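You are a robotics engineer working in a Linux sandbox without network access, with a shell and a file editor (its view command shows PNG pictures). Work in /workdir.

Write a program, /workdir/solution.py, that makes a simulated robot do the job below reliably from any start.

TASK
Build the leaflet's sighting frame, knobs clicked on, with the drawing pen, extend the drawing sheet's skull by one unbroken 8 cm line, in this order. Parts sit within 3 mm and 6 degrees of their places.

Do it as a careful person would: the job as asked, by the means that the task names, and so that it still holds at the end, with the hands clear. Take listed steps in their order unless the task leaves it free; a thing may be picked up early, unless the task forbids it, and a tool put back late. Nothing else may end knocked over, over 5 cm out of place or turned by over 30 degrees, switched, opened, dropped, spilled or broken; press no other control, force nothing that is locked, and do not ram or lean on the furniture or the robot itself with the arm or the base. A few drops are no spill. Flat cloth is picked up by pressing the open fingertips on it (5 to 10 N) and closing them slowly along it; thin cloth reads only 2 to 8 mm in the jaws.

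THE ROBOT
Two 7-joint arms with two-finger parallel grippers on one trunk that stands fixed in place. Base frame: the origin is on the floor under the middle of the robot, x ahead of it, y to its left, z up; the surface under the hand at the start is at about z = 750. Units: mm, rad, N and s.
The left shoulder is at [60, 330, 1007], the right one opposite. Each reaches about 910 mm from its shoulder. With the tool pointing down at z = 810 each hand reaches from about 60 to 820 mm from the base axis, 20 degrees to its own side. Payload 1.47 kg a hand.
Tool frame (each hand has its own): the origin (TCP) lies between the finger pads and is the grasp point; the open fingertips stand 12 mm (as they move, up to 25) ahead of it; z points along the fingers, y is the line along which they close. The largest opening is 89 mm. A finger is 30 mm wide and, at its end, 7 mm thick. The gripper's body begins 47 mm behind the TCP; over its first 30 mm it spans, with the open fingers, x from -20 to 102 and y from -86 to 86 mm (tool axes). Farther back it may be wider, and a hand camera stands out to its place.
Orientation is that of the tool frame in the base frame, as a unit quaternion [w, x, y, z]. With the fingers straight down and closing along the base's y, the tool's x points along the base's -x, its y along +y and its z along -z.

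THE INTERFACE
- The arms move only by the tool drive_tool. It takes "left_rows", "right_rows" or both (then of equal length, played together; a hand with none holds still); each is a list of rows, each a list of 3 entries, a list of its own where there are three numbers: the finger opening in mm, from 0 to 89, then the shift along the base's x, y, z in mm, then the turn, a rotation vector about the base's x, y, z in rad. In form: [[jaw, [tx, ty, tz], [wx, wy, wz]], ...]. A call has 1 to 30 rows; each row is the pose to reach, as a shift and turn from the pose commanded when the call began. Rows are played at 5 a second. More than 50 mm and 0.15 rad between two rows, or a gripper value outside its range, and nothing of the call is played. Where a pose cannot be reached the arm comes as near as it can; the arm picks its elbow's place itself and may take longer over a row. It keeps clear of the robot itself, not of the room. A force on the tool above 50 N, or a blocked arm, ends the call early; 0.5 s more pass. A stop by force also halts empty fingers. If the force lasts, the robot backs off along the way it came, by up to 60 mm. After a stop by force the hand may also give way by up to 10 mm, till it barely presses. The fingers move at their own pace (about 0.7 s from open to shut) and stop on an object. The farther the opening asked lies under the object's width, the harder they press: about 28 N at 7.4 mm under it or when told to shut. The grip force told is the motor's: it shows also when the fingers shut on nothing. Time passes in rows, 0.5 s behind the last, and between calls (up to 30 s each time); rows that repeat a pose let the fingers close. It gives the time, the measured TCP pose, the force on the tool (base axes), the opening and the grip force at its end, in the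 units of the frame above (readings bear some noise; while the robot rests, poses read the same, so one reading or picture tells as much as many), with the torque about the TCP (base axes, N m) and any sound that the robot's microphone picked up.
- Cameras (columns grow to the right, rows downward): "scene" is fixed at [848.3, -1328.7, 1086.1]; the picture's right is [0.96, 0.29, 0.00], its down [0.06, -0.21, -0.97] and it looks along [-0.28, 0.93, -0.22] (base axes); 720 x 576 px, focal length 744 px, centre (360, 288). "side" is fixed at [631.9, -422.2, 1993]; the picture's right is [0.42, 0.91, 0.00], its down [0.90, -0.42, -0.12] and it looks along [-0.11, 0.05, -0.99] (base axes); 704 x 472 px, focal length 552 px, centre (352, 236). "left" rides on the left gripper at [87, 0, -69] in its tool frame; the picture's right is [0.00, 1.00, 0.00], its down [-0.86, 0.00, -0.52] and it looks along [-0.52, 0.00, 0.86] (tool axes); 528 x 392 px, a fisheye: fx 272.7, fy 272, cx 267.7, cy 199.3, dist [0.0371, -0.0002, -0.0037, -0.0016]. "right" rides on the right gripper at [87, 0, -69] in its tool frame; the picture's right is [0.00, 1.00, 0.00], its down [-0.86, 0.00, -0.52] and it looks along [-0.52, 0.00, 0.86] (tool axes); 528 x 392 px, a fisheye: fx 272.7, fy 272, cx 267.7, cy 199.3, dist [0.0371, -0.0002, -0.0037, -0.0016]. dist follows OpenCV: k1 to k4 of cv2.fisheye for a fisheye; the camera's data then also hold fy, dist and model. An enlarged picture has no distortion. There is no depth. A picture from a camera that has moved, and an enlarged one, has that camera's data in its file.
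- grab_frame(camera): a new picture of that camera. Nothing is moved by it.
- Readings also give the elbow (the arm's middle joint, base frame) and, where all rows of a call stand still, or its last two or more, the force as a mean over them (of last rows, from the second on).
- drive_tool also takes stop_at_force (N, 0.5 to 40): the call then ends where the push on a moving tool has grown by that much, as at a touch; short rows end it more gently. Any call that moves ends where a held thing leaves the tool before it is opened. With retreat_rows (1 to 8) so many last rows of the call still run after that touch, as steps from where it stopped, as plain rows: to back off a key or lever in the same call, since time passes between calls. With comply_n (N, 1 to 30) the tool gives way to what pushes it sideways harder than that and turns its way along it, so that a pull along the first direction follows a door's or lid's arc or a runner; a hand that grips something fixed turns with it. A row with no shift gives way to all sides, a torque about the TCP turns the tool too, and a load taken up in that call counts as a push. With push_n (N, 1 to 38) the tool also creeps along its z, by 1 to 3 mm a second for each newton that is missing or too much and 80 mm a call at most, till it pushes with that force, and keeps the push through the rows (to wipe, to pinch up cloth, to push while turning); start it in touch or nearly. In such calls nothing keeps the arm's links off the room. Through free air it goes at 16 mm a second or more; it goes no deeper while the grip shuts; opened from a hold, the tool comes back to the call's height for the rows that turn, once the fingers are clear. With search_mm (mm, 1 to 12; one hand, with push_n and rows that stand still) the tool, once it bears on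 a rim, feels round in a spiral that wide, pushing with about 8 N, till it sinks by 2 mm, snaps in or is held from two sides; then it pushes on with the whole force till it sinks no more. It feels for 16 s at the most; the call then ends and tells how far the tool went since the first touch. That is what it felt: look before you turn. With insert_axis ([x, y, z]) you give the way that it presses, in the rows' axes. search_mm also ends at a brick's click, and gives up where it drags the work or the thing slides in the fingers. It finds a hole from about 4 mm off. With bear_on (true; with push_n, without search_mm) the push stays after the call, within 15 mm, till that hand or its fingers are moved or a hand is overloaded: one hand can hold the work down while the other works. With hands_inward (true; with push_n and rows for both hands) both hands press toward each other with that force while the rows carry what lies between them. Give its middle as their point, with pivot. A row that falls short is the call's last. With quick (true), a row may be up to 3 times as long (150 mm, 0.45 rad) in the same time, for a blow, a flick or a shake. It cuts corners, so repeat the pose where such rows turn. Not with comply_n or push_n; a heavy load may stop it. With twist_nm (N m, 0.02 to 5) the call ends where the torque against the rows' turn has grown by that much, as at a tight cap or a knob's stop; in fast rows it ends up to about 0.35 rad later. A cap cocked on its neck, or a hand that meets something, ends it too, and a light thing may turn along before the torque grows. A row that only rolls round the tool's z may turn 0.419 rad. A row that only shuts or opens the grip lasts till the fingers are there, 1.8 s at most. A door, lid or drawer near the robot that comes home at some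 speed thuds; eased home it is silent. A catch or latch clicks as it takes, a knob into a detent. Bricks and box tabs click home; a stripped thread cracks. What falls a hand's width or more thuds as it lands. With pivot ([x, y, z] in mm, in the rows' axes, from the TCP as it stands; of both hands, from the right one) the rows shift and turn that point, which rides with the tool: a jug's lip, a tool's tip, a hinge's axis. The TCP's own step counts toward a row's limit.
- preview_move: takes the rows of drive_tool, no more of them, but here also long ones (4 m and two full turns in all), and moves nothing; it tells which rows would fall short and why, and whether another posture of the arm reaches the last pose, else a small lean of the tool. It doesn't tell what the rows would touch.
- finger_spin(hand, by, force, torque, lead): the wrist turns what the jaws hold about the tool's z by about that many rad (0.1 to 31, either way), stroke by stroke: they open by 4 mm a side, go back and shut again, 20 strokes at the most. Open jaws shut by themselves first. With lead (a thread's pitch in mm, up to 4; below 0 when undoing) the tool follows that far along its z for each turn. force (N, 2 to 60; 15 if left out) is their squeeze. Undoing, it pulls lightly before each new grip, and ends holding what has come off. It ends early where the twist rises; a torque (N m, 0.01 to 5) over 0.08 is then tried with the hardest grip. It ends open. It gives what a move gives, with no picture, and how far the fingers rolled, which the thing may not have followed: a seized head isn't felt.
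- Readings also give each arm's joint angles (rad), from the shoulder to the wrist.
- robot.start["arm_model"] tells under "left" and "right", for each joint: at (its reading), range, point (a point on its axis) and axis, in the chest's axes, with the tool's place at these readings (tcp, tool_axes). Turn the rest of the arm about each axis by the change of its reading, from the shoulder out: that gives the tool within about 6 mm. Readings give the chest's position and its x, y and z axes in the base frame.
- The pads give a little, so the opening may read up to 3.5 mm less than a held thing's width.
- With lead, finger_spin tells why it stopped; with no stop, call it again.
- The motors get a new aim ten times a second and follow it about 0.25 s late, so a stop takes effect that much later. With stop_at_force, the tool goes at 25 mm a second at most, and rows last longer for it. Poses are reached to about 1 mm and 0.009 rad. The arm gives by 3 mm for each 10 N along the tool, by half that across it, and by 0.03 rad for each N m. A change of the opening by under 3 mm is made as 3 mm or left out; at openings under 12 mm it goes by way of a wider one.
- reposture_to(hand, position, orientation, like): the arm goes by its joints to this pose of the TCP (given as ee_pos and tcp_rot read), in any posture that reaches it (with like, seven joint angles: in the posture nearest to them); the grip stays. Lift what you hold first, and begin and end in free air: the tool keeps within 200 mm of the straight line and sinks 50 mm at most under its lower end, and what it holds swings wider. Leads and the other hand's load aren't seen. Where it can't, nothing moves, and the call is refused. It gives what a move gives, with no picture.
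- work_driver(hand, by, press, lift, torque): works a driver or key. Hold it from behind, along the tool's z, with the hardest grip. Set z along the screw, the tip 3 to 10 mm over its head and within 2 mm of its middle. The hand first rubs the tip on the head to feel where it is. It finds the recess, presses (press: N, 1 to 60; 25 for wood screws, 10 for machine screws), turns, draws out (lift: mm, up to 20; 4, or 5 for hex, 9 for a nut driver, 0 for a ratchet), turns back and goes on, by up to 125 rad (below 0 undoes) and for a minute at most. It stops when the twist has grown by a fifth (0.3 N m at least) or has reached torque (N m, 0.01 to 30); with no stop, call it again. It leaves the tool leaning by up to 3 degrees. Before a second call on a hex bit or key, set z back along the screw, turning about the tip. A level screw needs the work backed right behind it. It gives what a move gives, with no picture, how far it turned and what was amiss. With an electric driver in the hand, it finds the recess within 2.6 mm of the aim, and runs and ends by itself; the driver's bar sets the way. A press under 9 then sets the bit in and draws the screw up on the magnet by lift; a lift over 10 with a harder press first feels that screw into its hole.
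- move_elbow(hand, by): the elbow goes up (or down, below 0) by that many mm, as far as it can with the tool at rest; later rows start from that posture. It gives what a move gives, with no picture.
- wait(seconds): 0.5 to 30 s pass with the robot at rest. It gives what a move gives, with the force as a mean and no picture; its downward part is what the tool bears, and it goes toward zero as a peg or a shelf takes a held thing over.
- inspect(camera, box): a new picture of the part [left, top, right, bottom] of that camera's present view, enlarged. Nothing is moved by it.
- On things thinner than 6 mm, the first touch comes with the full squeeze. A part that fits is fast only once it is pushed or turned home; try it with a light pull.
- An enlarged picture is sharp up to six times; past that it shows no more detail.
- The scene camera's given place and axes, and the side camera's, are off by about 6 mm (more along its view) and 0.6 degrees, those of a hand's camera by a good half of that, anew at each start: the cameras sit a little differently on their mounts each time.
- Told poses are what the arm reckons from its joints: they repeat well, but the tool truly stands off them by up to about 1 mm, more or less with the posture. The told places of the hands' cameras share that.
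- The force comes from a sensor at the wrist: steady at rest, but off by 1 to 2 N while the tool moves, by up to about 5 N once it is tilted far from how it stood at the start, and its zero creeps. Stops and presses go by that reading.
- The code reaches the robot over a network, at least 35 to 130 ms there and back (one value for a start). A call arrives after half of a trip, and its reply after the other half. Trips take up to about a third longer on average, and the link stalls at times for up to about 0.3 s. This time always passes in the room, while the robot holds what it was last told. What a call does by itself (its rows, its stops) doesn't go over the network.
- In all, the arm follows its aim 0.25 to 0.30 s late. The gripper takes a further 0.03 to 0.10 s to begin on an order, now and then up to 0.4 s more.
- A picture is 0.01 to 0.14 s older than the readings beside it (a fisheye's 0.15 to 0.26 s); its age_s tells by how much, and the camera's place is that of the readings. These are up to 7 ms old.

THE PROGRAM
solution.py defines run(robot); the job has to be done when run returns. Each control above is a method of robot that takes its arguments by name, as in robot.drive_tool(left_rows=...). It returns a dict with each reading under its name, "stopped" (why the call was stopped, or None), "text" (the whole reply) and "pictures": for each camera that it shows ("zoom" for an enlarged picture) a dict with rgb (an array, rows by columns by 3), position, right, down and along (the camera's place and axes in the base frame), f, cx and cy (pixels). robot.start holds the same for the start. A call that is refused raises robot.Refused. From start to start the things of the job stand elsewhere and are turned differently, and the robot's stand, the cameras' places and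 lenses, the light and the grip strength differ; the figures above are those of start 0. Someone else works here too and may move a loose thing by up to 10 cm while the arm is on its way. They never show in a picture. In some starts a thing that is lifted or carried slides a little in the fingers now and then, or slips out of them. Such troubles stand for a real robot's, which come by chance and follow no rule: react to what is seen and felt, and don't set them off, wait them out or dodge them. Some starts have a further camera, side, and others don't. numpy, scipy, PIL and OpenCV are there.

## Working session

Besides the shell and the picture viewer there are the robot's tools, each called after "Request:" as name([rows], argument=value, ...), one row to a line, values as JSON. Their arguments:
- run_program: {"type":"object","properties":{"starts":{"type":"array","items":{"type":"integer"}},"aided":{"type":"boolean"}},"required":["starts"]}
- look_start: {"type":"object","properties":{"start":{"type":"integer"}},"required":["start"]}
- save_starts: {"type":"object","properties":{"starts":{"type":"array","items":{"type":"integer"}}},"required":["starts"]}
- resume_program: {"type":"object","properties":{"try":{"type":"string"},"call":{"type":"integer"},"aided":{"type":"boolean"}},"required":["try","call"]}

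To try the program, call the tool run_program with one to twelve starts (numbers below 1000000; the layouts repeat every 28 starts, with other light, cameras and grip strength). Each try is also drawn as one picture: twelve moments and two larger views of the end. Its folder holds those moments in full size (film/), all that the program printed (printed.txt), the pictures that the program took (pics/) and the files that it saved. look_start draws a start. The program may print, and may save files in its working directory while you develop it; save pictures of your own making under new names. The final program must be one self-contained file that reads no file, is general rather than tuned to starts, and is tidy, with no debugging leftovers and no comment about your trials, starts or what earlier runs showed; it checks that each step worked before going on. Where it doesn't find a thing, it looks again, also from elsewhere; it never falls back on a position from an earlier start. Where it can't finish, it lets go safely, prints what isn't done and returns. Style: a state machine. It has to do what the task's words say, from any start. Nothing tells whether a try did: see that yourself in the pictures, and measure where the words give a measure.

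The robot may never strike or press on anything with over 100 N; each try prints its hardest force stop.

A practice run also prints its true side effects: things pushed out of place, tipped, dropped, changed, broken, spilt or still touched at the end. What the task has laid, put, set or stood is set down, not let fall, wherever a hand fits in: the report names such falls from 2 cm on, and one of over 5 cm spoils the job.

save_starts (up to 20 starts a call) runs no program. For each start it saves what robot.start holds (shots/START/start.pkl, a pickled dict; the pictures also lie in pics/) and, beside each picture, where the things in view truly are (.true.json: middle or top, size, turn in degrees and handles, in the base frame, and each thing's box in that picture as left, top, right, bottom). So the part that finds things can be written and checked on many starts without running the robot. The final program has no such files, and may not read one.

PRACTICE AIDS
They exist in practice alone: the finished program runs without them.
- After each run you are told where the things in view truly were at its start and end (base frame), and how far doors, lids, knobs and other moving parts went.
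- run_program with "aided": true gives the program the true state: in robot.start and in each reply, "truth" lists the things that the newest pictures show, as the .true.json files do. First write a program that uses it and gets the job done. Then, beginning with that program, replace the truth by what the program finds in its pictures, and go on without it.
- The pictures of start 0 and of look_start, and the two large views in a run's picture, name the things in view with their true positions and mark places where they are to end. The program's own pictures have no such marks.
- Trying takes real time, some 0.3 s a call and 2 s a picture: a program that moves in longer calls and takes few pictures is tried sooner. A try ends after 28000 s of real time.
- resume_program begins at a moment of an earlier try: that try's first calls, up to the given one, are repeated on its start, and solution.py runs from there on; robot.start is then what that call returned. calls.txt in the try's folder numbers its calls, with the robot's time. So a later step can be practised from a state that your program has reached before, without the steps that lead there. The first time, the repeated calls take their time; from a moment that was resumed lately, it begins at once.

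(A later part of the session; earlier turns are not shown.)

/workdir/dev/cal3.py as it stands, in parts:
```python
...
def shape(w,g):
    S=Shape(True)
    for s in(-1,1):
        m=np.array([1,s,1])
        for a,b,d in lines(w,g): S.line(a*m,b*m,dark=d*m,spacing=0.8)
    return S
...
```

```bash
cd /workdir && wc -l src/*.py && sed -n 1,420p src/j_job.py
```

```text
   105 src/a_geometry.py
   143 src/b_shapes.py
    52 src/b_solids.py
   236 src/c_fit.py
   242 src/d_parts.py
   158 src/e_search.py
   222 src/f_arm.py
   204 src/g_bench.py
   476 src/h_plan.py
   734 src/j_job.py
  2572 total
# ---------------------------------------------------------------------------- the job

MAX_SETBACKS = 12       # for any one part, counting its detours
PRESS = 2.3             # how far under a top the pen or the fingertips are aimed, which gives about 3.5 N


class Job:
    """The state machine.  Each state is a method that returns the next state, or None at the end."""

    def __init__(self, robot):
        self.robot = robot
        self.arms = [Arm(robot, 'right'), Arm(robot, 'left')]       # the working arm comes first
        self.parked = False                                         # whether the other is out of the way
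        self.bench = Bench()
        self.part = self.way = None
        self.setbacks = 0                                           # with this part
        self.misses = 0                                             # of these, since it was last taken
        self.witness = None                                         # the hand that sees how it lies in the jaws
        self.lean = np.zeros(3)                                     # how far its mate stands off its place
        self.leaning = []                                           # the posts that it has pushed outward
        self.home = None                                            # where the pen lay
        self.lines = []                                             # where its line may go
        self.line = None                                            # and where it does, once it is begun
        self.drawn = False

    def run(self):
        state = self.calibrate
        while state:
            try:
                state = state()
            except Exception as trouble:        # however a step fails, the hands have to end up safe
                print(f'Setback: {trouble}')
                state = self.after_setback(state)
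        self.report()

    def after_setback(self, state):
        self.setbacks += 1
        self.misses += 1
        if state in (self.give_up, self.withdraw):
            return self.withdraw if state == self.give_up else None
        return self.recover if self.setbacks <= MAX_SETBACKS else self.give_up

    def report(self):
        missing = [f'seating the {part.name}' for part in self.bench.parts if part.slot and not part.done]
        missing += ['drawing the line'] * (not self.drawn)
        missing += ['putting the pen back'] * (self.home is not None and not self.bench.pen.done)
        print(f'Not done: {", ".join(missing)}.' if missing else 'The frame is built and the line is drawn.')

    def trusts(self, fit):
        """Whether a fit is good enough.  After a miss all has been looked over anew, so a fainter one will do."""
        return fit.support > GOOD_FIT - 0.04 * min(self.misses, 3)

    # ------------------------------------------------------------------ getting about

    @property
    def arm(self):
        return self.arms[0]

    def travel(self, arm, goal):
        """Take a hand, and what it holds, to a pose by a free way; with a load, the last stretch by touch."""
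        obstacles = [*self.bench.obstacles(), *self.arms[arm is self.arm].solids()]
        start, end = find_route(arm, goal, np.array(obstacles))
        first, second = (arm.model.forward(joints)[0] for joints in (start, end))
        last = (second - goal)[:3, 3]
        near = shifted(goal, unit(last) * min(norm(last), 35 if arm.part else 0))
        if arm.go(first) or arm.swing(start, end) or arm.go(near) or arm.go(goal, step=10, stop_at_force=5):
            raise Trouble(f'the {arm.side} arm was stopped on its way')

    def park(self, arm):
        side = np.sign(arm.shoulder[1])
        self.travel(arm, hand_down((150, 700 * side, 1150), 0.4 * side))

    def stand_back(self, arm):
        """Take a hand to where it overlooks its side of the table; until the job is begun, elsewhere each time."""
        shift = 70 * circle(5)[self.setbacks % 5] * (self.part is None and self.setbacks > 0)
        goal = hand_down(shift + (400, 170 if arm.side == 'left' else -220, 1090), 0.0, 0.35)
        try:
            self.travel(arm, goal)
        except Blocked:
            self.retreat(arm)
            self.travel(arm, goal)

    def take_turn(self, arm):
        """Make `arm` the working one, with the other parked at its side."""
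        if arm is not self.arm:
            self.arms.reverse()
            self.parked = False
        if not self.parked:
            try:
                self.park(self.arms[1])
            except Blocked:
                self.stand_back(arm)
                self.park(self.arms[1])
            self.parked = True

    def open_wide(self, arm):
        """Open the jaws, out of the camera's way, as far as there is room beside and above them."""
        obstacles = self.bench.obstacles()

        def room(opening):
            return gaps([raised(arm.aim, dz) @ hand_solids(opening) for dz in range(0, 151, 15)], obstacles)

        needed = np.minimum(room(arm.jaw), 3)
        free = [opening for opening in np.arange(WIDE_OPEN, arm.jaw + 3, -10) if np.all(room(opening) >= needed)]
        if free:
            arm.set_jaw(free[0])

    def view(self, points, goal):
        """An enlarged picture, of some points and at least 125 mm across, from a tool pose; None if there is none."""
        try:
            self.travel(self.arm, goal)
        except Blocked:
            return None
        return self.arm.zoom(points, max(10, (125 - np.ptp(points, axis=0).max()) / 2))

    # ------------------------------------------------------------------ finding things

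    def calibrate(self):
        """Find how the cameras sit on the hands."""
        for arm in self.arms:
            arm.go(at_height(arm.aim, max(arm.aim[2, 3], 1090)))
            if self.setbacks:
                self.stand_back(arm)
            if not arm.calibrate():
                raise Trouble(f'the {arm.side} camera does not show its fingers')
        return self.survey

    def survey(self):
        """Look over the table with both hands and find the board, the base and the leaflet."""
        bench, shots = self.bench, {}
        self.parked = False
        for arm in self.arms:
            self.stand_back(arm)
            shots[arm.side] = arm.look()
        if self.part is None:
            self.find_large(bench.board, shots['left'], 100, 300, range(-180, 0, 2))
            self.find_large(bench.base, shots['right'], -150, 330, range(0, 360, 3))
            self.find_large(bench.leaflet, shots['right'], -600, 220, range(-110, -70, 2))
            self.find_parts(shots['left'], shots['right'])
        else:
            for thing in (bench.board, bench.base, bench.leaflet):
                self.find_again(thing, list(shots.values()))
        return self.resume

    def find_large(self, thing, shot, y, reach, degrees):
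        """Find one of the large things in an overview, unless an earlier one has shown it."""
        if thing.pose is None:
            search = OutlineSearch(shot, thing, np.array([400, y, TABLE_Z]), reach, 3)
            guesses = [T for _, T in search.best(STANDING, np.radians(degrees), 4)]
            found = best_fit([shot], thing.shape, guesses, ON_A_TOP, self.bench.screens())
            if not self.trusts(found):
                raise Trouble(f'the {thing.name} was not found')
            thing.pose = levelled(found.pose, TABLE_Z)

    def find_again(self, thing, shots):
        """Follow a large thing if the overviews show it, with the parts on it, clearly better in another place."""
        bench, screens, old = self.bench, self.arm.screens(), thing.pose
        if self.misses < 2 and bench.backing(thing, old, shots, screens) > SURE_FIT:
            return
        yaws, others = yaw_of(old) + np.radians(range(-45, 46, 3)), screens + bench.screens(thing, *bench.riders(thing))
        places = [levelled(best_fit(shots, thing.shape, [T], ON_A_TOP, others).pose, TABLE_Z)
                  for shot in shots for _, T in OutlineSearch(shot, thing, old[:3, 3], 130, 3).best(STANDING, yaws, 5)]
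        bench.move(thing, max([old, *places], key=lambda T: bench.backing(thing, T, shots, screens) + 0.1 * (T is old)))

    def find_parts(self, left, right):
        """Take the parts to be in their places on the board; the small ones may stand beside it."""
        bench, board = self.bench, self.bench.board
        parts = [part for part in bench.parts if part.slot]
        board.pose = max(turned_poses(board.pose, 2), key=lambda T: sum(
            best_fit([left], part.shape, [T @ pose(part.slot)], IN_A_SLOT).support for part in parts[:3]))
        for part in parts:
            part.pose = board.pose @ pose(part.slot)
            if part.tint is None or any(search_colour(shot, part.tint, 1.8 * part.height, apply(part.pose, part.middle),
                                                      10 + part.height) for shot in (left, right)):
                continue
            spots = search_colour(right, part.tint, 1.8 * part.height, [400, -150, TABLE_Z] + part.middle, 330)
            spots = [spot for spot in spots if not bench.covers(board, spot)]
            part.pose = flat(*spots[0][:2], TABLE_Z) if spots else None

    def search(self):
        """Look for a part whose place is not known: twice where it was last seen, then twice all over the table."""
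        part = self.part
        near = np.array([600, -50, TABLE_Z]) if part.last_seen is None else np.r_[part.last_seen[:2], TABLE_Z]
        spots = [np.array([x, y, TABLE_Z]) for x in (370, 650) for y in range(-420, 621, 260)]
        spots.sort(key=lambda spot: norm(spot - near))

        def merit(fit):
            return fit.evidence - max(0, norm(fit.pose[:3, 3] - near) - 250) / 3000

        found = Fit(pose(near))
        rounds = ([near], False, 0.5), ([near], True, 0.5), (spots, False, 0.5), (spots, True, 0.42)
        for places, again, needed in rounds:
            for spot in places:
                if merit(found) < needed:
                    found = max([found, *self.look_round(spot, again)], key=merit)
        if merit(found) < 0.35:
            print(f'The {part.name} cannot be found.')
            return self.give_up
        part.pose = settled(part, found.pose, self.bench)
        return self.take_stock

    def look_round(self, spot, again):
        """Close fits of what may be the part round a spot; looking `again` is aslant, and follows fainter leads."""
        part, slant, count = self.part, again * 0.3 * circle(3)[self.setbacks % 3], 6 if again else 3
        self.take_turn(min(self.arms, key=lambda arm: norm(spot - arm.shoulder) - 200 * (arm is self.arm)))
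        wide = self.spot_part(square(spot, SEARCH_REACH), 340, SEARCH_REACH, slant, self.bench.known_places(part))
        leads = [fit for fit in wide[:count] if fit.evidence > max(0.4 - count / 50, wide[0].evidence - count / 30)]
        return [fit for lead in leads for fit in self.spot_part(corners(part, lead.pose), 200, 12, slant, [lead.pose])]

    def spot_part(self, points, distance, reach, slant, hints):
        """Look at some points from two sides; the poses, within `reach` of their middle, that the part may have."""
        distance = max(distance, 1.4 * np.ptp(points[:, :2], axis=0).max() * (reach < SEARCH_REACH))
        shots = [self.view(points, goal) for goal in two_outlooks(self.arm, points, distance, self.bench, slant)]
        spot = np.r_[points.mean(0)[:2], TABLE_Z]
        return guess_poses(shots, self.part, spot, reach, self.bench, hints) if shots and all(shots) else []

    def take_stock(self):
        """A part that was lost may turn out to be in its seat."""
        part, bench = self.part, self.bench
        if part.name == 'knob' and norm(apply(part.pose, part.middle) - apply(bench.seat(part), 13 * UP)) < 4:
            part.pose = bench.seat(part)
            return self.press
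        if part.slot and is_near(part, bench.seat(part), 2.5):
            part.pose, part.done = bench.seat(part), True
        return self.choose

    # ------------------------------------------------------------------ taking a part

    def choose(self):
        """Pick the next part, and the arm and grip that suit both its place and where it goes."""
        part = next((part for part in self.bench.parts if not part.done), None)
        if part is not self.part:
            self.part, self.setbacks, self.misses = part, 0, 0
        if part is None:
            return self.withdraw
        if self.setbacks > MAX_SETBACKS:
            return self.give_up
        if part.pose is None:
            return self.search
        way = self.plan()
        if way is None:
            raise Trouble(f'there is no way to take the {part.name}')
        self.way, part.pose = way, way.starts[0]
        if way.purpose == 'tip up':
            return self.brace
        self.take_turn(way.arm)
        return self.approach

    def planner(self, T):
        if self.part is not self.bench.pen:
            return Planner(self.bench, self.part, T, self.arms)
        return PenPlanner(self.bench, T, self.arms, T if self.home is None else self.home, self.lines, self.drawn)

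    def plan(self):
        """A way for the part.  One that is hemmed in, or was missed again and again, is dragged clear first."""
        bench, part = self.bench, self.part
        way = self.planner(part.pose).way()
        if way is None and not part.rests and not stands(part.pose):
            way = plan_tipping(bench, part, part.pose, self.arms)
        if self.setbacks and not self.arms[1].part and (way is None or self.misses % 4 == 3):
            return plan_drag(bench, part, self.arms) or way
        return way

    def approach(self):
        """Hover over the part and see exactly where it is."""
        arm, part, T = self.arm, self.part, self.part.pose
        hover = over(T @ self.way.grip)
        aside = hover[:3, 1] * np.sign(hover[:3, 1] @ (arm.shoulder - hover[:3, 3]))
        self.travel(arm, shifted(hover, part.peek * aside * (abs(aside[2]) < 0.2)))
        self.open_wide(arm)
        views, others = [(arm.zoom(corners(part)), part.shape)], self.bench.screens(part)
        if lean_of(T) > 0.02:
            found = fit_shape(views, T, LYING, pivot(part, T), others)
            part.pose = found.pose
        else:
            found = fit_shape(views, T, STANDING_FREE if part.tint else IN_A_SLOT, others=others)
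            foot = apply(found.pose, 0 * UP if part.peek else part.middle)
            part.pose = flat(*foot[:2], T[2, 3], yaw_of(found.pose))
        if not self.trusts(found):
            raise Trouble(f'the {part.name} is not where it was')
        return self.drag if self.way.purpose == 'drag' else self.grasp

    def grasp(self):
        arm, part, way = self.arm, self.part, self.way
        goal = part.pose @ way.grip
        arm.set_jaw(way.width + way.play)
        arm.move(backed(goal, STAND_OFF))
        if arm.move(goal, 10, stop_at_force=4):
            if norm((arm.tool - goal)[:3, 3]) > 3:
                raise Trouble(f'the fingers met something beside the {part.name}')
            arm.move(raised(arm.aim, 1))
        self.take_hold(goal)
        return self.take_over if self.arms[1].part else self.lift

    def take_hold(self, goal):
        """Close the jaws on the part, which the way's grip would have at the tool pose `goal`."""
        arm, part, way = self.arm, self.part, self.way
        arm.set_jaw(0)
        if not -3.5 < arm.opening - way.width < 1.5:
            raise Trouble(f'the fingers missed the {part.name}')
        if part is self.bench.pen and self.home is None:
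            self.home = part.pose
        arm.part, arm.held = part, shifted(inverse(way.grip), apply(inverse(arm.tool), goal[:3, 3]) * (1, 0, 1))
        part.pose, self.misses, self.witness = None, 0, None if part is self.bench.pen else arm

    def lift(self):
        if self.arm.move(raised(self.arm.aim, 30), 10):
            raise Trouble(f'the {self.part.name} does not come free')
        return self.use

    def use(self):
        """Go on with the held part."""
        self.take_turn(self.arm)
        if self.way.purpose == 'draw':
            return self.poise if self.line else self.read_sketch
        return {'seat': self.carry, 'present': self.present}.get(self.way.purpose, self.lay)

    def holds_still(self, close_up=None):
        """Whether the holding hand sees the part about where it was in the jaws; if so, that is noted exactly."""
        arm, part = self.arm, self.part
        shots = arm.zoom(corners(part, arm.tool @ arm.held), 15), close_up
        found = fit_shape([(shot, part.edge_on or part.shape) for shot in shots], arm.tool @ arm.held,
                          SLID_DOWN if part.name == 'knob' else IN_THE_JAWS, arm.tool)
        held = inverse(arm.tool) @ found.pose
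        slide = apply(held @ inverse(arm.held), (0, 0, 20)) - (0, 0, 20)
        if found.support < SURE_FIT or norm(slide) > 2.8 or norm(turn_between(held, arm.held)) > 0.035:
            return False
        arm.held = held
        return True

    def check_hold(self, close_up=None):
        if self.witness is self.arm and not self.holds_still(close_up):
            raise Trouble(f'the {self.part.name} has slid in the jaws')

    def let_go(self, rise):
        arm, part = self.arm, self.part
        part.pose, arm.part, self.misses = arm.tool @ arm.held, None, 0
        arm.set_jaw(self.way.width + TIGHT_PLAY)
        arm.move(raised(arm.aim, rise), 20)

    def lay(self):
        """Set the held part down at the end of its way."""
        arm, part, end = self.arm, self.part, self.way.end
        self.travel(arm, raised(end @ inverse(arm.held), 35))
        self.check_hold()
        goal = end @ inverse(arm.held)
        arm.move(raised(goal, 25))
        arm.move(raised(goal, -6), 5, stop_at_force=3)
        if (arm.tool - goal)[2, 3] > 20:
            raise Trouble(f'something is in the way of the {part.name}')
        self.let_go(RISE)
        part.pose = settled(part, end, self.bench)
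        self.setbacks += 1
        return self.check if self.way.purpose == 'put back' and self.drawn else self.choose

    # ------------------------------------------------------------------ detours

    def drag(self):
        """Draw the part into the open under the closed fingertips."""
        arm, part, way = self.arm, self.part, self.way
        touch, stroke = part.pose @ way.grip, (way.end - way.starts[0])[:3, 3]
        arm.set_jaw(0)
        arm.move(raised(touch, 10))
        arm.move(raised(touch, -6), 2, stop_at_force=2)
        arm.move(at_height(touch, arm.tool[2, 3] - PRESS))
        arm.move(shifted(arm.aim, stroke), 3, stop_at_force=12)
        arm.move(raised(arm.aim, RISE), 10)
        self.open_wide(arm)
        part.last_seen, part.pose = apply(part.pose, part.middle) + stroke, None
        self.setbacks += 1
        self.misses += 1
        return self.search

    def brace(self):
        """Stand the other hand's fingertips behind the far edge of a lying plate."""
        other, goal = self.arms[self.way.arm is self.arm], self.way.backstop
        self.take_turn(other)
        other.set_jaw(0)
        self.travel(other, raised(goal, 15))
        if other.move(raised(goal, -5), 2, stop_at_force=2):
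            other.move(raised(other.aim, -PRESS))
        self.arms.reverse()
        self.parked = False
        return self.tip_up

    def tip_up(self):
        """Push the plate against the other hand, swing it up and take it by its faces."""
        arm, goal = self.arm, self.way.path[-1]
        start, *arc = (raised(T, -3) for T in self.way.path[:-1])
        arm.set_jaw(TIPPING_JAW)
        self.travel(arm, raised(start, 18))
        if arm.move(start, 2, stop_at_force=8) or arm.follow(arc) or arm.move(goal, 4, stop_at_force=8):
            raise Trouble(f'the {self.part.name} does not come up')
        self.take_hold(goal)
        arm.move(backed(arm.aim, 70), 10)
        return self.examine

    def present(self):
        """Hold the part upright for the other hand, which goes on from here."""
        arm, part = self.arm, self.part
        self.travel(arm, self.way.end @ inverse(arm.held))
        self.check_hold()
        arm.move(self.way.end @ inverse(arm.held))
        part.pose = arm.tool @ arm.held
        solids = inverse(arm.tool) @ arm.model.solids(arm.joints, self.way.width + TIGHT_PLAY)
        self.bench.helper = Thing('helping hand', finger_blocks(arm.opening), solids, arm.tool)
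        self.arms.reverse()
        return self.choose

    def take_over(self):
        """Both hands hold the part: the one that brought it lets go."""
        giver = self.arms[1]
        giver.part = self.bench.helper.pose = None
        giver.set_jaw(giver.opening + TIGHT_PLAY)
        giver.move(backed(giver.aim, 90), 15)
        self.parked = False
        return self.lift

    # ------------------------------------------------------------------ seating a part
```

```bash
cd /workdir && sed -n 420,734p src/j_job.py
```

```text
    def seat(self):
        """The held part's pose in its seat, turned as its way has it."""
        seat = self.bench.seat(self.part)
        return min(turned_poses(seat, self.part.turns), key=lambda T: norm(turn_between(T, self.way.end)))

    def goal(self):
        """Where the tool has to be for the held part to sit in its seat."""
        return shifted(self.seat(), self.lean) @ inverse(self.arm.held)

    def carry(self):
        self.lean = np.zeros(3)
        self.travel(self.arm, raised(self.goal(), self.part.entry + HOVER))
        return self.align

    def align(self):
        """See how the part lies in the jaws and where its seat is, and line them up."""
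        arm, part, bench, base = self.arm, self.part, self.bench, self.bench.base
        eye = (arm.tool @ arm.mount)[:3, 3]
        mate = min(part.mates, key=lambda mate: norm(mate.pose[:3, 3] - eye), default=None)
        mouth = apply(mate.pose, mate.top) if mate else apply(self.seat(), UP * part.entry)
        close = arm.zoom([mouth, mouth + HOVER * UP], 18)
        self.check_hold(close)
        views = [(shot, base.shape) for shot in (arm.zoom(corners(base), 5), close)]
        found = fit_shape(views, base.pose, AS_IT_WAS, others=[*bench.screens(base), *arm.screens()])
        if self.trusts(found):
            bench.move(base, levelled(found.pose, TABLE_Z))
        elif mate is None or bench.fit_seated(mate, close, arm.screens()).support < GOOD_FIT:
            raise Trouble('the base is not where it was')
        if len(part.mates) == 1:
            self.lean = bench.lean(mate, close, arm.screens())
        arm.move(raised(self.goal(), part.entry + 2), 10)
        return self.insert

    def insert(self):
        """Lower the part until it touches; where it lands on a rim, feel round for the opening."""
        arm, part, goal = self.arm, self.part, self.goal()
        for feel in (True, True, False):
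            touched = arm.move(raised(goal, part.fall or -3), 5, stop_at_force=5)
            if not (touched or part.fall or arm.move(raised(goal, -9), 1, stop_at_force=2)):
                raise Trouble(f'the {part.name} meets no seat')
            short = (arm.tool - goal)[2, 3] - part.fall
            if short < (7.5 if part.name == 'knob' else 3.5):
                return self.release
            if feel:
                arm.follow([arm.aim] * 2, push_n=8, search_mm=3, insert_axis=[0, 0, -1])
                arm.move(at_height(goal, arm.tool[2, 3] + 1))
        raise Trouble(f'the {part.name} stops {short:.0f} mm short of its seat')

    def release(self):
        self.let_go(lift_off(self.part))
        self.part.pose = shifted(self.seat(), self.lean)
        return self.press if self.part.name == 'knob' else self.check

    def reach_for(self, part, grips, opening):
        """The tool's pose for one of the grips on a seated part, or None.  The other arm takes over if it has to."""
        ways = [Way(turned_poses(part.pose, part.turns), grip, opening, 0, 0) for grip in grips]
        for arm in self.arms:
            for way in reachable(ways, [arm], self.bench.obstacles(part)):
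                self.take_turn(arm)
                return way.starts[0] @ way.grip
        return None

    def press(self):
        """Push a knob home with the closed fingertips, taking out the arm's sideways give."""
        touch = self.reach_for(self.part, [hand_down((0, 0, self.part.height + fingertip(0)))], 0)
        if touch is None:
            raise Trouble('the knob is out of reach')
        arm = self.arm
        arm.set_jaw(0)
        self.travel(arm, raised(touch, 12))
        arm.sounds = ''
        arm.move(raised(touch, -4), 4, stop_at_force=3)
        for _ in range(16):
            if 'snap' in arm.sounds or arm.force[2] > 42:
                break
            arm.move(shifted(arm.aim, [*(touch - arm.tool)[:2, 3], -np.clip(0.3 * (48 - arm.force[2]), 1, 3)]))
        home = 'snap' in arm.sounds or arm.force[2] > 42 and abs(arm.tool - touch)[2, 3] < 2
        arm.move(raised(touch, 40), 4)
        if not home:
            raise Trouble('the knob did not click')
        return self.check

    def check(self):
        """See that the part is where it belongs."""
        arm, part, bench = self.arm, self.part, self.bench
        self.open_wide(arm)
        shot = arm.zoom(corners(part))
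        found = fit_shape([(shot, part.edge_on or part.shape)], part.pose, JUST_PLACED, pivot(part, part.pose),
                          bench.screens(part))
        placed, part.pose = part.pose, found.pose
        if found.support < GOOD_FIT or not is_near(part, placed, 15 if part is bench.pen else 3):
            raise Trouble(f'the {part.name} is not in its place')
        part.pose, part.done = placed, True
        self.leaning = [post for post in part.mates
                        if part.in_grooves and norm(bench.lean(post, shot, tilts=(0.0, 0.02, 0.04))) > 1.8]
        return self.true_up

    def true_up(self):
        """Each post that the part has pushed outward is drawn upright by its pin, where a hand fits in."""
        if not self.leaning:
            return self.choose
        post = self.leaning.pop()
        goal = self.reach_for(post, grips_at(post.height + 12, (np.pi / 2,)), 28)
        if goal is None:
            return self.true_up
        arm = self.arm
        arm.set_jaw(28)
        self.travel(arm, raised(goal, 25))
        if arm.move(goal, 8, stop_at_force=4):
            raise Trouble('the fingers met the top of a post')
        arm.set_jaw(0)
        if arm.opening < 4:
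            raise Trouble('the fingers missed the pin of a post')
        arm.set_jaw(28)
        arm.move(raised(goal, RISE))
        return self.true_up

    # ------------------------------------------------------------------ drawing

    def read_sheet(self, centre, side):
        """A top view of the sheet round a point, taken past one side of the held pen; None if there is none."""
        centre, reach = np.r_[centre[:2], SHEET_Z], 130
        goal = outlook(self.arm, centre, 270, self.bench.obstacles(), bearing=(0.15, 0.4 * side, 0))
        shot = goal is not None and self.view(square(centre, reach), goal)
        return InkView(shot, centre, reach, self.arm.screens()) if shot else None

    def read_sketch(self):
        """Find the sketch round the pen's place, and the lines that could extend it.  Of two views, the clearer."""
        for offset in [0 * UP, *140 * circle(6)]:
            views = [self.read_sheet(self.home[:3, 3] + offset, side) for side in (1, -1)]
            for view in sorted(filter(None, views), key=lambda view: -len(view.sketch)):
                self.lines = plan_lines(view.sketch, view) if view.shows_all() else []
                if self.lines:
                    return self.poise if self.stroke() else self.go_on
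        raise Trouble('the sketch was not found')

    def stroke(self):
        return plan_stroke(present_hold(self.arm), self.lines, self.bench.obstacles())

    def pen_down(self):
        """The line that suits the hold, and the tool's pose with the pen standing at its start."""
        way = self.stroke()
        if way is None:
            raise Trouble('the pen cannot be brought to the sketch')
        return way.path, way.end @ way.grip

    def poise(self):
        """Hold the pen upright over the sketch, where the other hand sees exactly how it lies in the jaws."""
        arm, goal = self.arm, self.pen_down()[1]
        high = within_reach(arm, raised(goal, 200))
        self.travel(arm, raised(goal, 30) if high is None else arm.model.forward(high)[0])
        if not self.look_from_the_side() and not self.witness:
            raise Trouble('the pen cannot be seen from the side')
        self.take_turn(arm)
        return self.draw

    def draw(self):
        """Stand the pen on the sketch and draw the line in one stroke."""
        arm = self.arm
        (start, end), goal = self.pen_down()
        self.travel(arm, raised(goal, 25))
        arm.rest()
        unloaded = arm.force[2]
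        arm.move(raised(goal, -8), 1, stop_at_force=2)
        goal = at_height(goal, arm.tool[2, 3] - PRESS)
        arm.move(goal)
        arm.rest()
        if arm.force[2] - unloaded < 1.5:
            raise Trouble('the pen does not bear on the paper')
        self.line, self.lines, heading = (start, end), [(start, end)], unit(end - start)
        arm.move(shifted(goal, end - start), 1)
        arm.go(shifted(arm.aim, np.clip((end - self.pen_tip()) @ heading, 0, 16) * heading), step=1)
        arm.move(raised(arm.aim, 30), 6)
        return self.check_line

    def pen_tip(self):
        """Where the tip is, as far as the holding hand can tell: the paper's drag prises the pen sideways."""
        arm, pen = self.arm, self.part
        T = arm.tool @ arm.held
        grip = shifted(arm.tool, apply(T, pen.holds[0]) - arm.tool[:3, 3])
        found = fit_shape([(arm.zoom(corners(pen, T), 15), pen.shape)], T, PRISED, grip)
        return (found.pose if found.support > GOOD_FIT else T)[:3, 3]

    def check_line(self):
        """See that the ink runs all the way; else the line is taken up where it stops."""
        start, end = self.line
        heading = unit(end - start)
        views = (self.read_sheet((start + end) / 2 + offset, side)
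                 for offset in [0 * UP, *50 * circle(4)] for side in (1, -1))
        stops = (view.follow(start, end) for view in views if view)
        stop = next((stop for stop in stops if stop is not None), None)
        if stop is None:
            print('The line is drawn, but it cannot be seen whole.')
        elif (end - stop) @ heading > 6:
            self.lines = [(stop - heading, stop + (end - stop) @ heading * heading)]
            raise Trouble('the line stops short')
        self.drawn = True
        return self.go_on

    # ------------------------------------------------------------------ setbacks and endings

    def recover(self):
        """Get clear, and forget where the part was unless it is still held."""
        part = self.part
        if part is None:
            return self.calibrate
        if self.arms[1].part:
            self.retreat(self.arm)
            self.arms.reverse()
            self.bench.helper.pose = None
            self.way = replace(self.way, purpose='present', end=part.pose, width=self.arm.opening)
        arm = self.arm
        if arm.part and arm.opening < 1.5:
            part.pose, arm.part = arm.tool @ arm.held, None
        if part.pose is not None:
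            part.last_seen, part.pose, part.done = apply(part.pose, part.middle), None, False
        self.retreat(arm)
        return self.examine if arm.part else self.survey

    def examine(self):
        """Hold the part up and see anew how it lies in the jaws.

        The holding hand sees it end on, and may take a faint view for a slide: from the second miss on, only the
        other hand is believed.
        """
        arm = self.arm
        self.take_turn(arm)
        self.travel(arm, hand_down((400, 0.2 * arm.shoulder[1], 1120)))
        self.witness = self.arms[1] if self.look_from_the_side() else None
        if self.part is not self.bench.pen and self.holds_still() and self.misses < 2:
            self.witness = arm
        return self.survey

    def look_from_the_side(self):
        """Whether the other hand, looking along the jaws' closing line, sees the held part; if so, it is noted."""
        (arm, other), part = self.arms, self.part
        centre, closing = arm.tool[:3, 3] - (15 + part.size / 2) * UP, arm.tool[:3, 1]
        closing *= np.sign(closing @ (other.shoulder - centre))
        obstacles = np.array([*self.bench.obstacles(), *arm.solids()])
        goal = outlook(other, centre, 190 + part.size, obstacles, 3 * closing)
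        if goal is None:
            return False
        self.parked = False
        self.travel(other, goal)
        side, own = (hand.zoom(centre, 20 + 1.3 * part.size) for hand in (other, arm))
        found = fit_held(side, own, part, arm.tool @ arm.held)
        if found.support > SURE_FIT:
            arm.held = inverse(arm.tool) @ found.pose
        return found.support > SURE_FIT

    def retreat(self, arm):
        """Take a hand straight up, letting go of all but the part that it carries."""
        if not arm.part:
            arm.set_jaw(min(WIDE_OPEN, arm.opening + TIGHT_PLAY))
        arm.move(raised(arm.aim, np.clip(1000 - arm.aim[2, 3], 60, 150)), 10)
        if not arm.part:
            self.open_wide(arm)

    def resume(self):
        """Go on after a survey.  A hold that neither hand can make out is given up for a new one."""
        if not self.arm.part:
            return self.choose
        return self.go_on if self.witness or not self.part.rests else self.set_down

    def go_on(self):
        """Plan anew from how the part lies in the jaws.  A hold that fails again and again is not kept."""
        arm, part = self.arm, self.part
        hold, planner = present_hold(arm), self.planner(arm.tool @ arm.held)
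        can_set_down = part.rests and over_bare_table(arm, self.bench) is not None
        keep = self.misses < 3 and abs(arm.opening - self.way.width) < 4
        way = planner.way_from(hold, keep) or (None if can_set_down or keep else planner.way_from(hold, True))
        if way is None and not can_set_down:
            raise Trouble(f'there is no way on with the {part.name} as it is held')
        self.way = way or self.way
        return self.use if way else self.set_down

    def set_down(self):
        """Put the part on the bare table, to take it anew."""
        if not self.lower_load():
            raise Trouble(f'there is no place to set the {self.part.name} down')
        self.part.last_seen, self.part.pose = self.arm.tool[:3, 3], None
        self.setbacks += 1
        return self.search

    def lower_load(self, anywhere=False):
        """Lower the held part until it touches and let go; False if the bare table is out of reach."""
        arm = self.arm
        self.take_turn(arm)
        goal = arm.aim if anywhere else over_bare_table(arm, self.bench)
        if goal is None:
            return False
        self.travel(arm, goal)
        arm.move(at_height(goal, TABLE_Z), 10, stop_at_force=3)
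        self.let_go(RISE)
        return True

    def give_up(self):
        """Set down what is held: on the bare table, or else right below."""
        if self.arms[1].part:
            self.arms.reverse()
            self.bench.helper.pose = self.part.pose = None
            self.parked = False
        if self.arm.part and not self.lower_load():
            self.lower_load(anywhere=True)
        return self.withdraw

    def withdraw(self):
        for arm in self.arms[:1 if self.parked else 2]:
            self.park(arm)
        return None


def run(robot):
    Job(robot).run()
```

```bash
cd /workdir && cat src/g_bench.py
```

```text
# ---------------------------------------------------------------------------- the bench

class Bench:
    """Where everything on the table is believed to be."""

    def __init__(self):
        self.table = Thing('table', None, [upright(1500, 1500, 30)], flat(0, 0, TABLE_Z - 30))
        self.shoulders = Thing('shoulders', None, [flat(60, y, 0) @ upright(70, 70, 330) for y in (-330, 330)],
                               flat(0, 0, TABLE_Z))
        self.board = Thing('board', plate_shape(180, 115, 18), board_solids())
        self.base = Thing('base', base_shape(), [upright(100, 75, 22)])
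        self.leaflet = Thing('leaflet', leaflet_shape(), [
            upright(210, 97, 3), beam((0, -96, 0), (0, 40, 268), 16, 212), solid((-160, -40, 0), (160, 97, 200))])
        self.helper = Thing('helping hand', None, [])
        self.pen = drawing_pen()
        self.parts = [*kit(), self.pen]

    def things(self, *but):
        fixtures = self.table, self.shoulders, self.board, self.base, self.leaflet, self.helper
        return [thing for thing in (*fixtures, *self.parts) if thing.pose is not None and thing not in but]

    def obstacles(self, *but):
        return np.array([thing.pose @ box for thing in self.things(*but) for box in thing.solids])

    def screens(self, *but):
        """The things that may hide something from a camera."""
        return [(thing.pose, thing.shape) for thing in self.things(*but) if thing.shape]

    def covers(self, plate, point):
        return np.all(np.abs(apply(inverse(plate.pose), point)[:2]) < np.diag(plate.solids[0])[:2])

    def level(self, point):
        """The height of the table, board or base at a point."""
        return TABLE_Z + max([0, *(2 * plate.solids[0][2, 2] for plate in (self.board, self.base)
                                   if self.covers(plate, point))])

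    def riders(self, plate):
        return [part for part in self.parts
                if part.pose is not None and plate.pose is not None and self.covers(plate, part.pose[:3, 3])]

    def move(self, plate, T):
        """Note where a large thing is, together with the parts that are on it."""
        for part in self.riders(plate):
            part.pose = T @ inverse(plate.pose) @ part.pose
        plate.pose = T

    def backing(self, plate, T, shots, screens):
        """How well pictures show a large thing in the pose T and the parts on it, as far as these are in view."""
        group = [(T @ inverse(plate.pose) @ thing.pose, thing.shape) for thing in (plate, *self.riders(plate))]
        fits = [best_fit(shots, shape, [P], JUST_PLACED, screens + group[:k] + group[k + 1:])
                for k, (P, shape) in enumerate(group)]
        return sum(fit.support * fit.in_view for fit in fits) / (sum(fit.in_view for fit in fits) + 0.1)

    def seat(self, part):
        return self.base.pose @ pose(part.seat)

    def fit_seated(self, part, shot, screens=(), tilts=(0.0,)):
        """Fit a seated upright to a picture of its top, trying these tilts outward along the frame."""
        poses = [self.seat(part) @ pose(turn=(0, tilt * np.sign(part.seat[0]), 0)) for tilt in tilts]
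        others = [*self.screens(part), *screens]
        return max((fit_shape([(shot, part.shape)], T, LEANING, pose(apply(T, part.top)), others) for T in poses),
                   key=lambda fit: fit.support - 2 * lean_of(fit.pose))

    def lean(self, part, shot, screens=(), tilts=(0.0,)):
        """How far a picture shows the top of a seated upright off its place."""
        found = self.fit_seated(part, shot, screens, tilts)
        return apply(found.pose - self.seat(part), part.top) * (1, 1, 0) * (found.support > GOOD_FIT)

    def known_places(self, part):
        """The poses that a part has in its place on the board, and on its way down to its seat."""
        if not part.slot:
            return []
        heights = np.arange(0, part.entry + 10, 12)
        return [self.board.pose @ pose(part.slot), *(raised(self.seat(part), dz) for dz in heights)]

    def free_spots(self, part, near):
        """Points of the bare table, well apart and with room round them, the roomiest and nearest first."""
        others, found = self.obstacles(part, self.table), []
        spots = [np.array([x, y, TABLE_Z]) for x in TABLE_FRONT + np.arange(60, 241, 30) for y in range(-420, 621, 40)]
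        rooms = [(spot, gaps(pose(spot) @ upright(part.size, part.size, 150), others).min()) for spot in spots]
        for spot, room in sorted(rooms, key=lambda pair: norm(pair[0] - near[:3, 3]) - 8 * pair[1]):
            if room > 15 and all(norm(spot - other) > 100 for other in found):
                found.append(spot)
        return found


def corners(thing, T=None):
    return apply(thing.pose if T is None else T, thing.lattice((-1, 1)))


def pivot(part, T):
    """A level frame in the middle of a part that is in the pose T."""
    return pose(apply(T, part.middle))


def both_ends(part, T):
    """A part's pose, and its pose upside down if that looks the same; a round one is spun so that y lies level."""
    poses = [T, T @ pose(2 * part.middle, (np.pi, 0, 0))][:1 + part.flips]
    return [P @ pose(turn=UP * np.arctan2(-P[2, 1], -P[2, 0]) * (part.turns == ROUND)) for P in poses]


def is_near(part, T, distance):
    """Whether a part is in the pose T, give or take its symmetry, `distance` and 5 degrees."""
    apart = min((inverse(T) @ P for P in both_ends(part, part.pose)), key=lean_of)
    twist = 0 if part.turns == ROUND else wrap(yaw_of(apart), 2 * np.pi / part.turns)
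    offset = (apply(apart, part.middle) - part.middle) * (1, 1, 0.75)
    return norm(offset) < distance and max(lean_of(apart), abs(twist)) < np.radians(5)


def swung_poses(shot, part, tool, T):
    """Poses between the pads in which a picture from the side may show a part that was held in the pose T."""
    plane = tool @ pose((0, 0, 12), (-np.pi / 2 * np.sign(apply(inverse(tool), shot.eye)[1]), 0, 0))
    back, pads = inverse(plane), plane @ solid((-14, -12, -1), (14, 14, 1))
    rest = shifted(back @ T, -apply(back @ T, part.middle) * (1, 1, 0))
    view = Shot(shot.picture, back @ shot.camera, back @ shot.tool, shot.opening)
    search = OutlineSearch(view, part, 0 * UP, part.size + 12, min(1.5, part.size / 30))
    poses = (plane @ P for _, P in search.best(rest, np.arange(0, 2 * np.pi, min(0.2, 3 / part.size)), 100))
    return [P for P in poses if gaps(P @ np.array(part.solids), pads).min() < 0][:12]


def fit_held(side, own, part, T):
    """Fit a held part, last seen in the pose T, to a picture from the side and one from its own hand."""
    fingers, fits = [(own.tool, finger_blocks(own.opening))], []
    for guess in [*swung_poses(side, part, own.tool, T), *(raised(T, -slide) for slide in (0, 5, 10))]:
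        frame = shifted(own.tool, apply(guess, part.middle) - own.tool[:3, 3])
        fit = fit_shape([(side, part.shape), (own, part.edge_on or part.shape)], guess, SWUNG, frame, fingers)
        fits.append(Fit(min(both_ends(part, fit.pose), key=lean_of), fit.support, fit.weakest, 2 * fit.in_view))
    return max(fits, key=lambda fit: fit.support + fit.evidence - norm(apply(fit.pose - T, part.middle)) / 200)


SEARCH_REACH = 150.0


def set_on(part, T, point):
    """A part, turned as in the pose T, with its middle over a point and its underside level with it."""
    return shifted(T, point - [*apply(T, part.middle)[:2], apply(T, part.shape.points)[:, 2].min()])


def outline_guesses(shot, part, spot, reach, bench):
    """Poses round a spot of the table in which a picture may show a part, the likeliest first."""
    cell = min(1.5, (reach + part.size) / 60)
    search, found = OutlineSearch(shot, part, spot + 9 * UP, reach, cell), []
    for rest in (*part.rests, *part.leans):
        rest = set_on(part, rest, 0 * UP)
        tiles = 1 if corners(part, rest)[:, 2].max() * reach < 5000 else 3
        step = 7 if part.turns == ROUND and abs(rest[2, 2]) > 0.99 else min(0.3, 5 / part.size)
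        for score, T in search.best(rest, np.arange(0, 2 * np.pi, step), 3, tiles):
            ray = apply(T, part.middle) - shot.eye
            floors = {bench.level(apply(T, part.middle)), min(map(bench.level, corners(part, T)))}
            found += [(score, shifted(T, ray / ray[2] * (floor - TABLE_Z - 9))) for floor in floors]
    return [T for _, T in sorted(found, key=lambda guess: -guess[0])]


def tone_of(shots, part, T, others):
    """How well the pictures show a part's colour where it would be in the pose T."""
    core = apply(T, part.lattice((-0.5, 0, 0.5)))
    seen = [shot.sample(shot.project(core)[None])[0][shot.sees(core, others)] for shot in shots]
    return np.mean([likeness(np.median(colours, 0), part.colour) for colours in seen if len(colours)] or [0])


def fit_loose(shots, part, T, bench):
    """Fit a part that may rest anyhow, from a guess that is least sure along the first picture's view."""
    middle = apply(T, part.middle)
    frame = pose(middle, np.pi * unit(UP + unit(shots[0].eye - middle)))
    others = bench.screens(bench.board, bench.base)
    fit = fit_shape([(shot, part.shape) for shot in shots], T, ANYHOW, frame, others)
    fit.tone = tone_of(shots, part, fit.pose, others)
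    return fit


def guess_poses(shots, part, spot, reach, bench, hints):
    """The poses, round a spot of the table or near one of the hints, in which two pictures best show a part."""
    fits = [fit_loose(order, part, T, bench) for order in (shots, shots[::-1])
            for T in outline_guesses(order[0], part, spot, reach, bench)[:20]]
    fits = [fit for fit in fits if gaps(pivot(part, fit.pose) @ upright(1, 1, 1), bench.obstacles()).min() > 0
            and gaps(fit.pose @ np.array(part.solids), bench.obstacles()).min() > -9]
    fits += [fit_loose(shots, part, T, bench) for T in hints]
    distinct = []
    for fit in sorted(fits, key=lambda fit: -fit.evidence):
        if all(norm(apply(fit.pose, part.middle) - apply(other.pose, part.middle)) > 15 for other in distinct):
            distinct.append(fit)
    return distinct


def settled(part, T, bench):
    """A fitted pose, right way up; where it is about to stand or lie on a top, made to do just that."""
    T = min(both_ends(part, T), key=lean_of)
    middle = apply(T, part.middle)
    if lean_of(T) < max(2 / part.size, np.radians(part.rights + 1)):
        T = flat(*middle - part.middle, yaw_of(T))
    lowest = min(apply(T, part.shape.points), key=lambda point: point[2] - bench.level(point))
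    gap = lowest[2] - bench.level(lowest)
    return raised(T, -gap) if abs(gap) < 2.5 else T


def square(centre, half):
    return centre + half * np.array([(1, 1, 0), (1, -1, 0), (-1, 1, 0), (-1, -1, 0)])


def best_fit(shots, shape, guesses, prior, others=()):
    fits = [fit_shape([(shot, shape) for shot in shots], T, prior, others=others) for T in guesses]
    return max(fits, key=lambda fit: fit.support)
```

```bash
cd /workdir && wc -l runs/048_start109/calls.txt && head -5 runs/048_start109/calls.txt | cut -c1-250 && ls runs/048_start109/pics | grep png | tr '\n' ' '
```

```text
502 runs/048_start109/calls.txt
1 1.4 s drive_tool
2 1.8 s inspect
3 1.9 s inspect
4 3.0 s drive_tool
5 3.4 s inspect
000_left.png 000_right.png 000_scene.png 000_side.png 002_zoom.png 003_zoom.png 005_zoom.png 006_zoom.png 011_right.png 015_left.png 040_zoom.png 057_zoom.png 058_zoom.png 059_zoom.png 067_zoom.png 070_zoom.png 084_zoom.png 085_zoom.png 086_zoom.png 093_zoom.png 102_zoom.png 116_zoom.png 118_zoom.png 119_zoom.png 126_zoom.png 131_zoom.png 142_zoom.png 143_zoom.png 144_zoom.png 152_zoom.png 156_zoom.png 170_zoom.png 171_zoom.png 172_zoom.png 179_zoom.png 184_zoom.png 199_right.png 210_left.png 224_zoom.png 226_zoom.png 228_zoom.png 233_zoom.png 235_zoom.png 247_zoom.png 248_zoom.png 263_zoom.png 264_zoom.png 265_zoom.png 269_right.png 273_left.png 294_zoom.png 295_zoom.png 324_zoom.png 334_right.png 345_left.png 358_zoom.png 360_zoom.png 363_zoom.png 365_zoom.png 367_zoom.png 370_zoom.png 374_zoom.png 376_zoom.png 379_zoom.png 389_zoom.png 395_zoom.png 399_zoom.png 405_zoom.png 408_zoom.png 412_zoom.png 415_zoom.png 432_zoom.png 434_zoom.png 436_zoom.png 438_zoom.png 442_zoom.png 444_zoom.png 448_zoom.png 451_zoom.png 457_zoom.png 459_zoom.png 463_zoom.png 465_zoom.png 468_zoom.png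 471_zoom.png 484_zoom.png 492_zoom.png 501_zoom.png 503_zoom.png 508_zoom.png 510_zoom.png 515_zoom.png 518_zoom.png 532_zoom.png 535_zoom.png 538_zoom.png 540_zoom.png 544_zoom.png 546_zoom.png 548_zoom.png 550_zoom.png 
```

```bash
cd /workdir && sed -n 170,330p runs/048_start109/calls.txt | awk '{printf "%s:%s:%s ", $1,$2,substr($4,1,3)}'; echo; rm -f m.png; python - <<'EOF'
import cv2, numpy as np
ids=['184_zoom','224_zoom','233_zoom','247_zoom','248_zoom','263_zoom','264_zoom','265_zoom','294_zoom','295_zoom','324_zoom','358_zoom']
ims=[]
for i in ids:
    im=cv2.imread(f'runs/048_start109/pics/{i}.png')
    s=400/max(im.shape[:2]); im=cv2.resize(im,None,fx=s,fy=s,interpolation=cv2.INTER_AREA)
    c=np.zeros((400,400,3),np.uint8); c[:im.shape[0],:im.shape[1]]=im
    cv2.putText(c,i,(5,20),0,0.6,(0,255,255),2)
    ims.append(c)
cv2.imwrite('m.png',np.vstack([np.hstack(ims[k:k+4]) for k in (0,4,8)]))
EOF
```

```text
170:249.0:dri 171:251.4:dri 172:253.7:dri 173:254.8:rep 174:256.9:dri 175:259.1:dri 176:260.1:rep 177:260.5:gra 178:263.8:dri 179:266.2:dri 180:268.6:dri 181:270.9:dri 182:271.9:rep 183:274.3:dri 184:276.5:dri 185:277.4:rep 186:279.6:dri 187:282.1:dri 188:283.0:rep 189:283.4:ins 190:285.2:dri 191:285.6:ins 192:290.7:dri 193:291.1:ins 194:293.4:dri 195:295.4:dri 196:297.4:dri 197:297.8:ins 198:301.1:dri 199:301.5:ins 200:303.1:dri 201:303.9:dri 202:306.1:dri 203:307.3:dri 204:308.4:dri 205:310.5:dri 206:312.3:dri 207:314.1:dri 208:314.9:dri 209:316.8:dri 210:317.2:ins 211:317.3:ins 212:319.1:dri 213:321.5:dri 214:323.9:dri 215:324.9:rep 216:327.1:dri 217:329.2:dri 218:331.4:dri 219:334.2:dri 220:336.8:dri 221:339.2:dri 222:341.6:dri 223:343.9:dri 224:345.0:rep 225:345.4:ins 226:345.8:ins 227:346.5:ins 228:348.2:dri 229:349.4:rep 230:349.8:gra 231:352.4:dri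 232:354.8:dri 233:355.8:rep 234:356.3:gra 235:360.8:dri 236:363.1:dri 237:365.5:dri 238:367.9:dri 239:368.8:rep 240:371.2:dri 241:373.4:dri 242:374.2:rep 243:376.4:dri 244:378.9:dri 245:381.3:dri 246:383.5:dri 247:384.5:rep 248:386.7:dri 249:388.9:dri 250:389.8:rep 251:390.6:dri 252:392.6:dri 253:393.0:ins 254:393.1:ins 255:394.4:dri 256:395.7:dri 257:412.9:dri 258:413.6:dri 259:414.7:dri 260:431.9:dri 261:432.6:dri 262:433.7:dri 263:434.9:dri 264:436.1:dri 265:437.3:dri 266:438.2:dri 267:439.0:dri 268:440.5:dri 269:441.3:dri 270:442.1:dri 271:442.8:dri 272:443.6:dri 273:444.4:dri 274:445.2:dri 275:445.9:dri 276:446.7:dri 277:447.5:dri 278:448.3:dri 279:452.4:dri 280:454.1:dri 281:454.4:ins 282:455.5:dri 283:457.3:dri 284:459.8:dri 285:462.1:dri 286:464.3:dri 287:465.4:rep 288:467.6:dri 289:469.8:dri 290:470.2:gra 291:472.7:dri 292:475.1:dri 293:477.4:dri 294:479.8:dri 295:482.2:dri 296:483.3:rep 297:485.4:dri 298:487.6:dri 299:488.6:rep 300:489.0:gra 301:492.8:dri 302:495.2:dri 303:497.6:dri 304:500.0:dri 305:500.9:rep 306:503.3:dri 307:505.5:dri 308:506.4:rep 309:508.6:dri 310:511.2:dri 311:512.1:rep 312:512.6:ins 313:515.0:dri 314:515.4:ins 315:520.2:dri 316:521.2:rep 317:521.6:ins 318:523.9:dri 319:524.3:ins 320:530.2:dri 321:530.6:ins 322:532.3:dri 323:533.5:rep 324:533.9:ins 325:540.5:dri 326:542.4:rep 327:542.8:ins 328:545.3:dri 329:545.7:ins 330:550.5:dri 
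```

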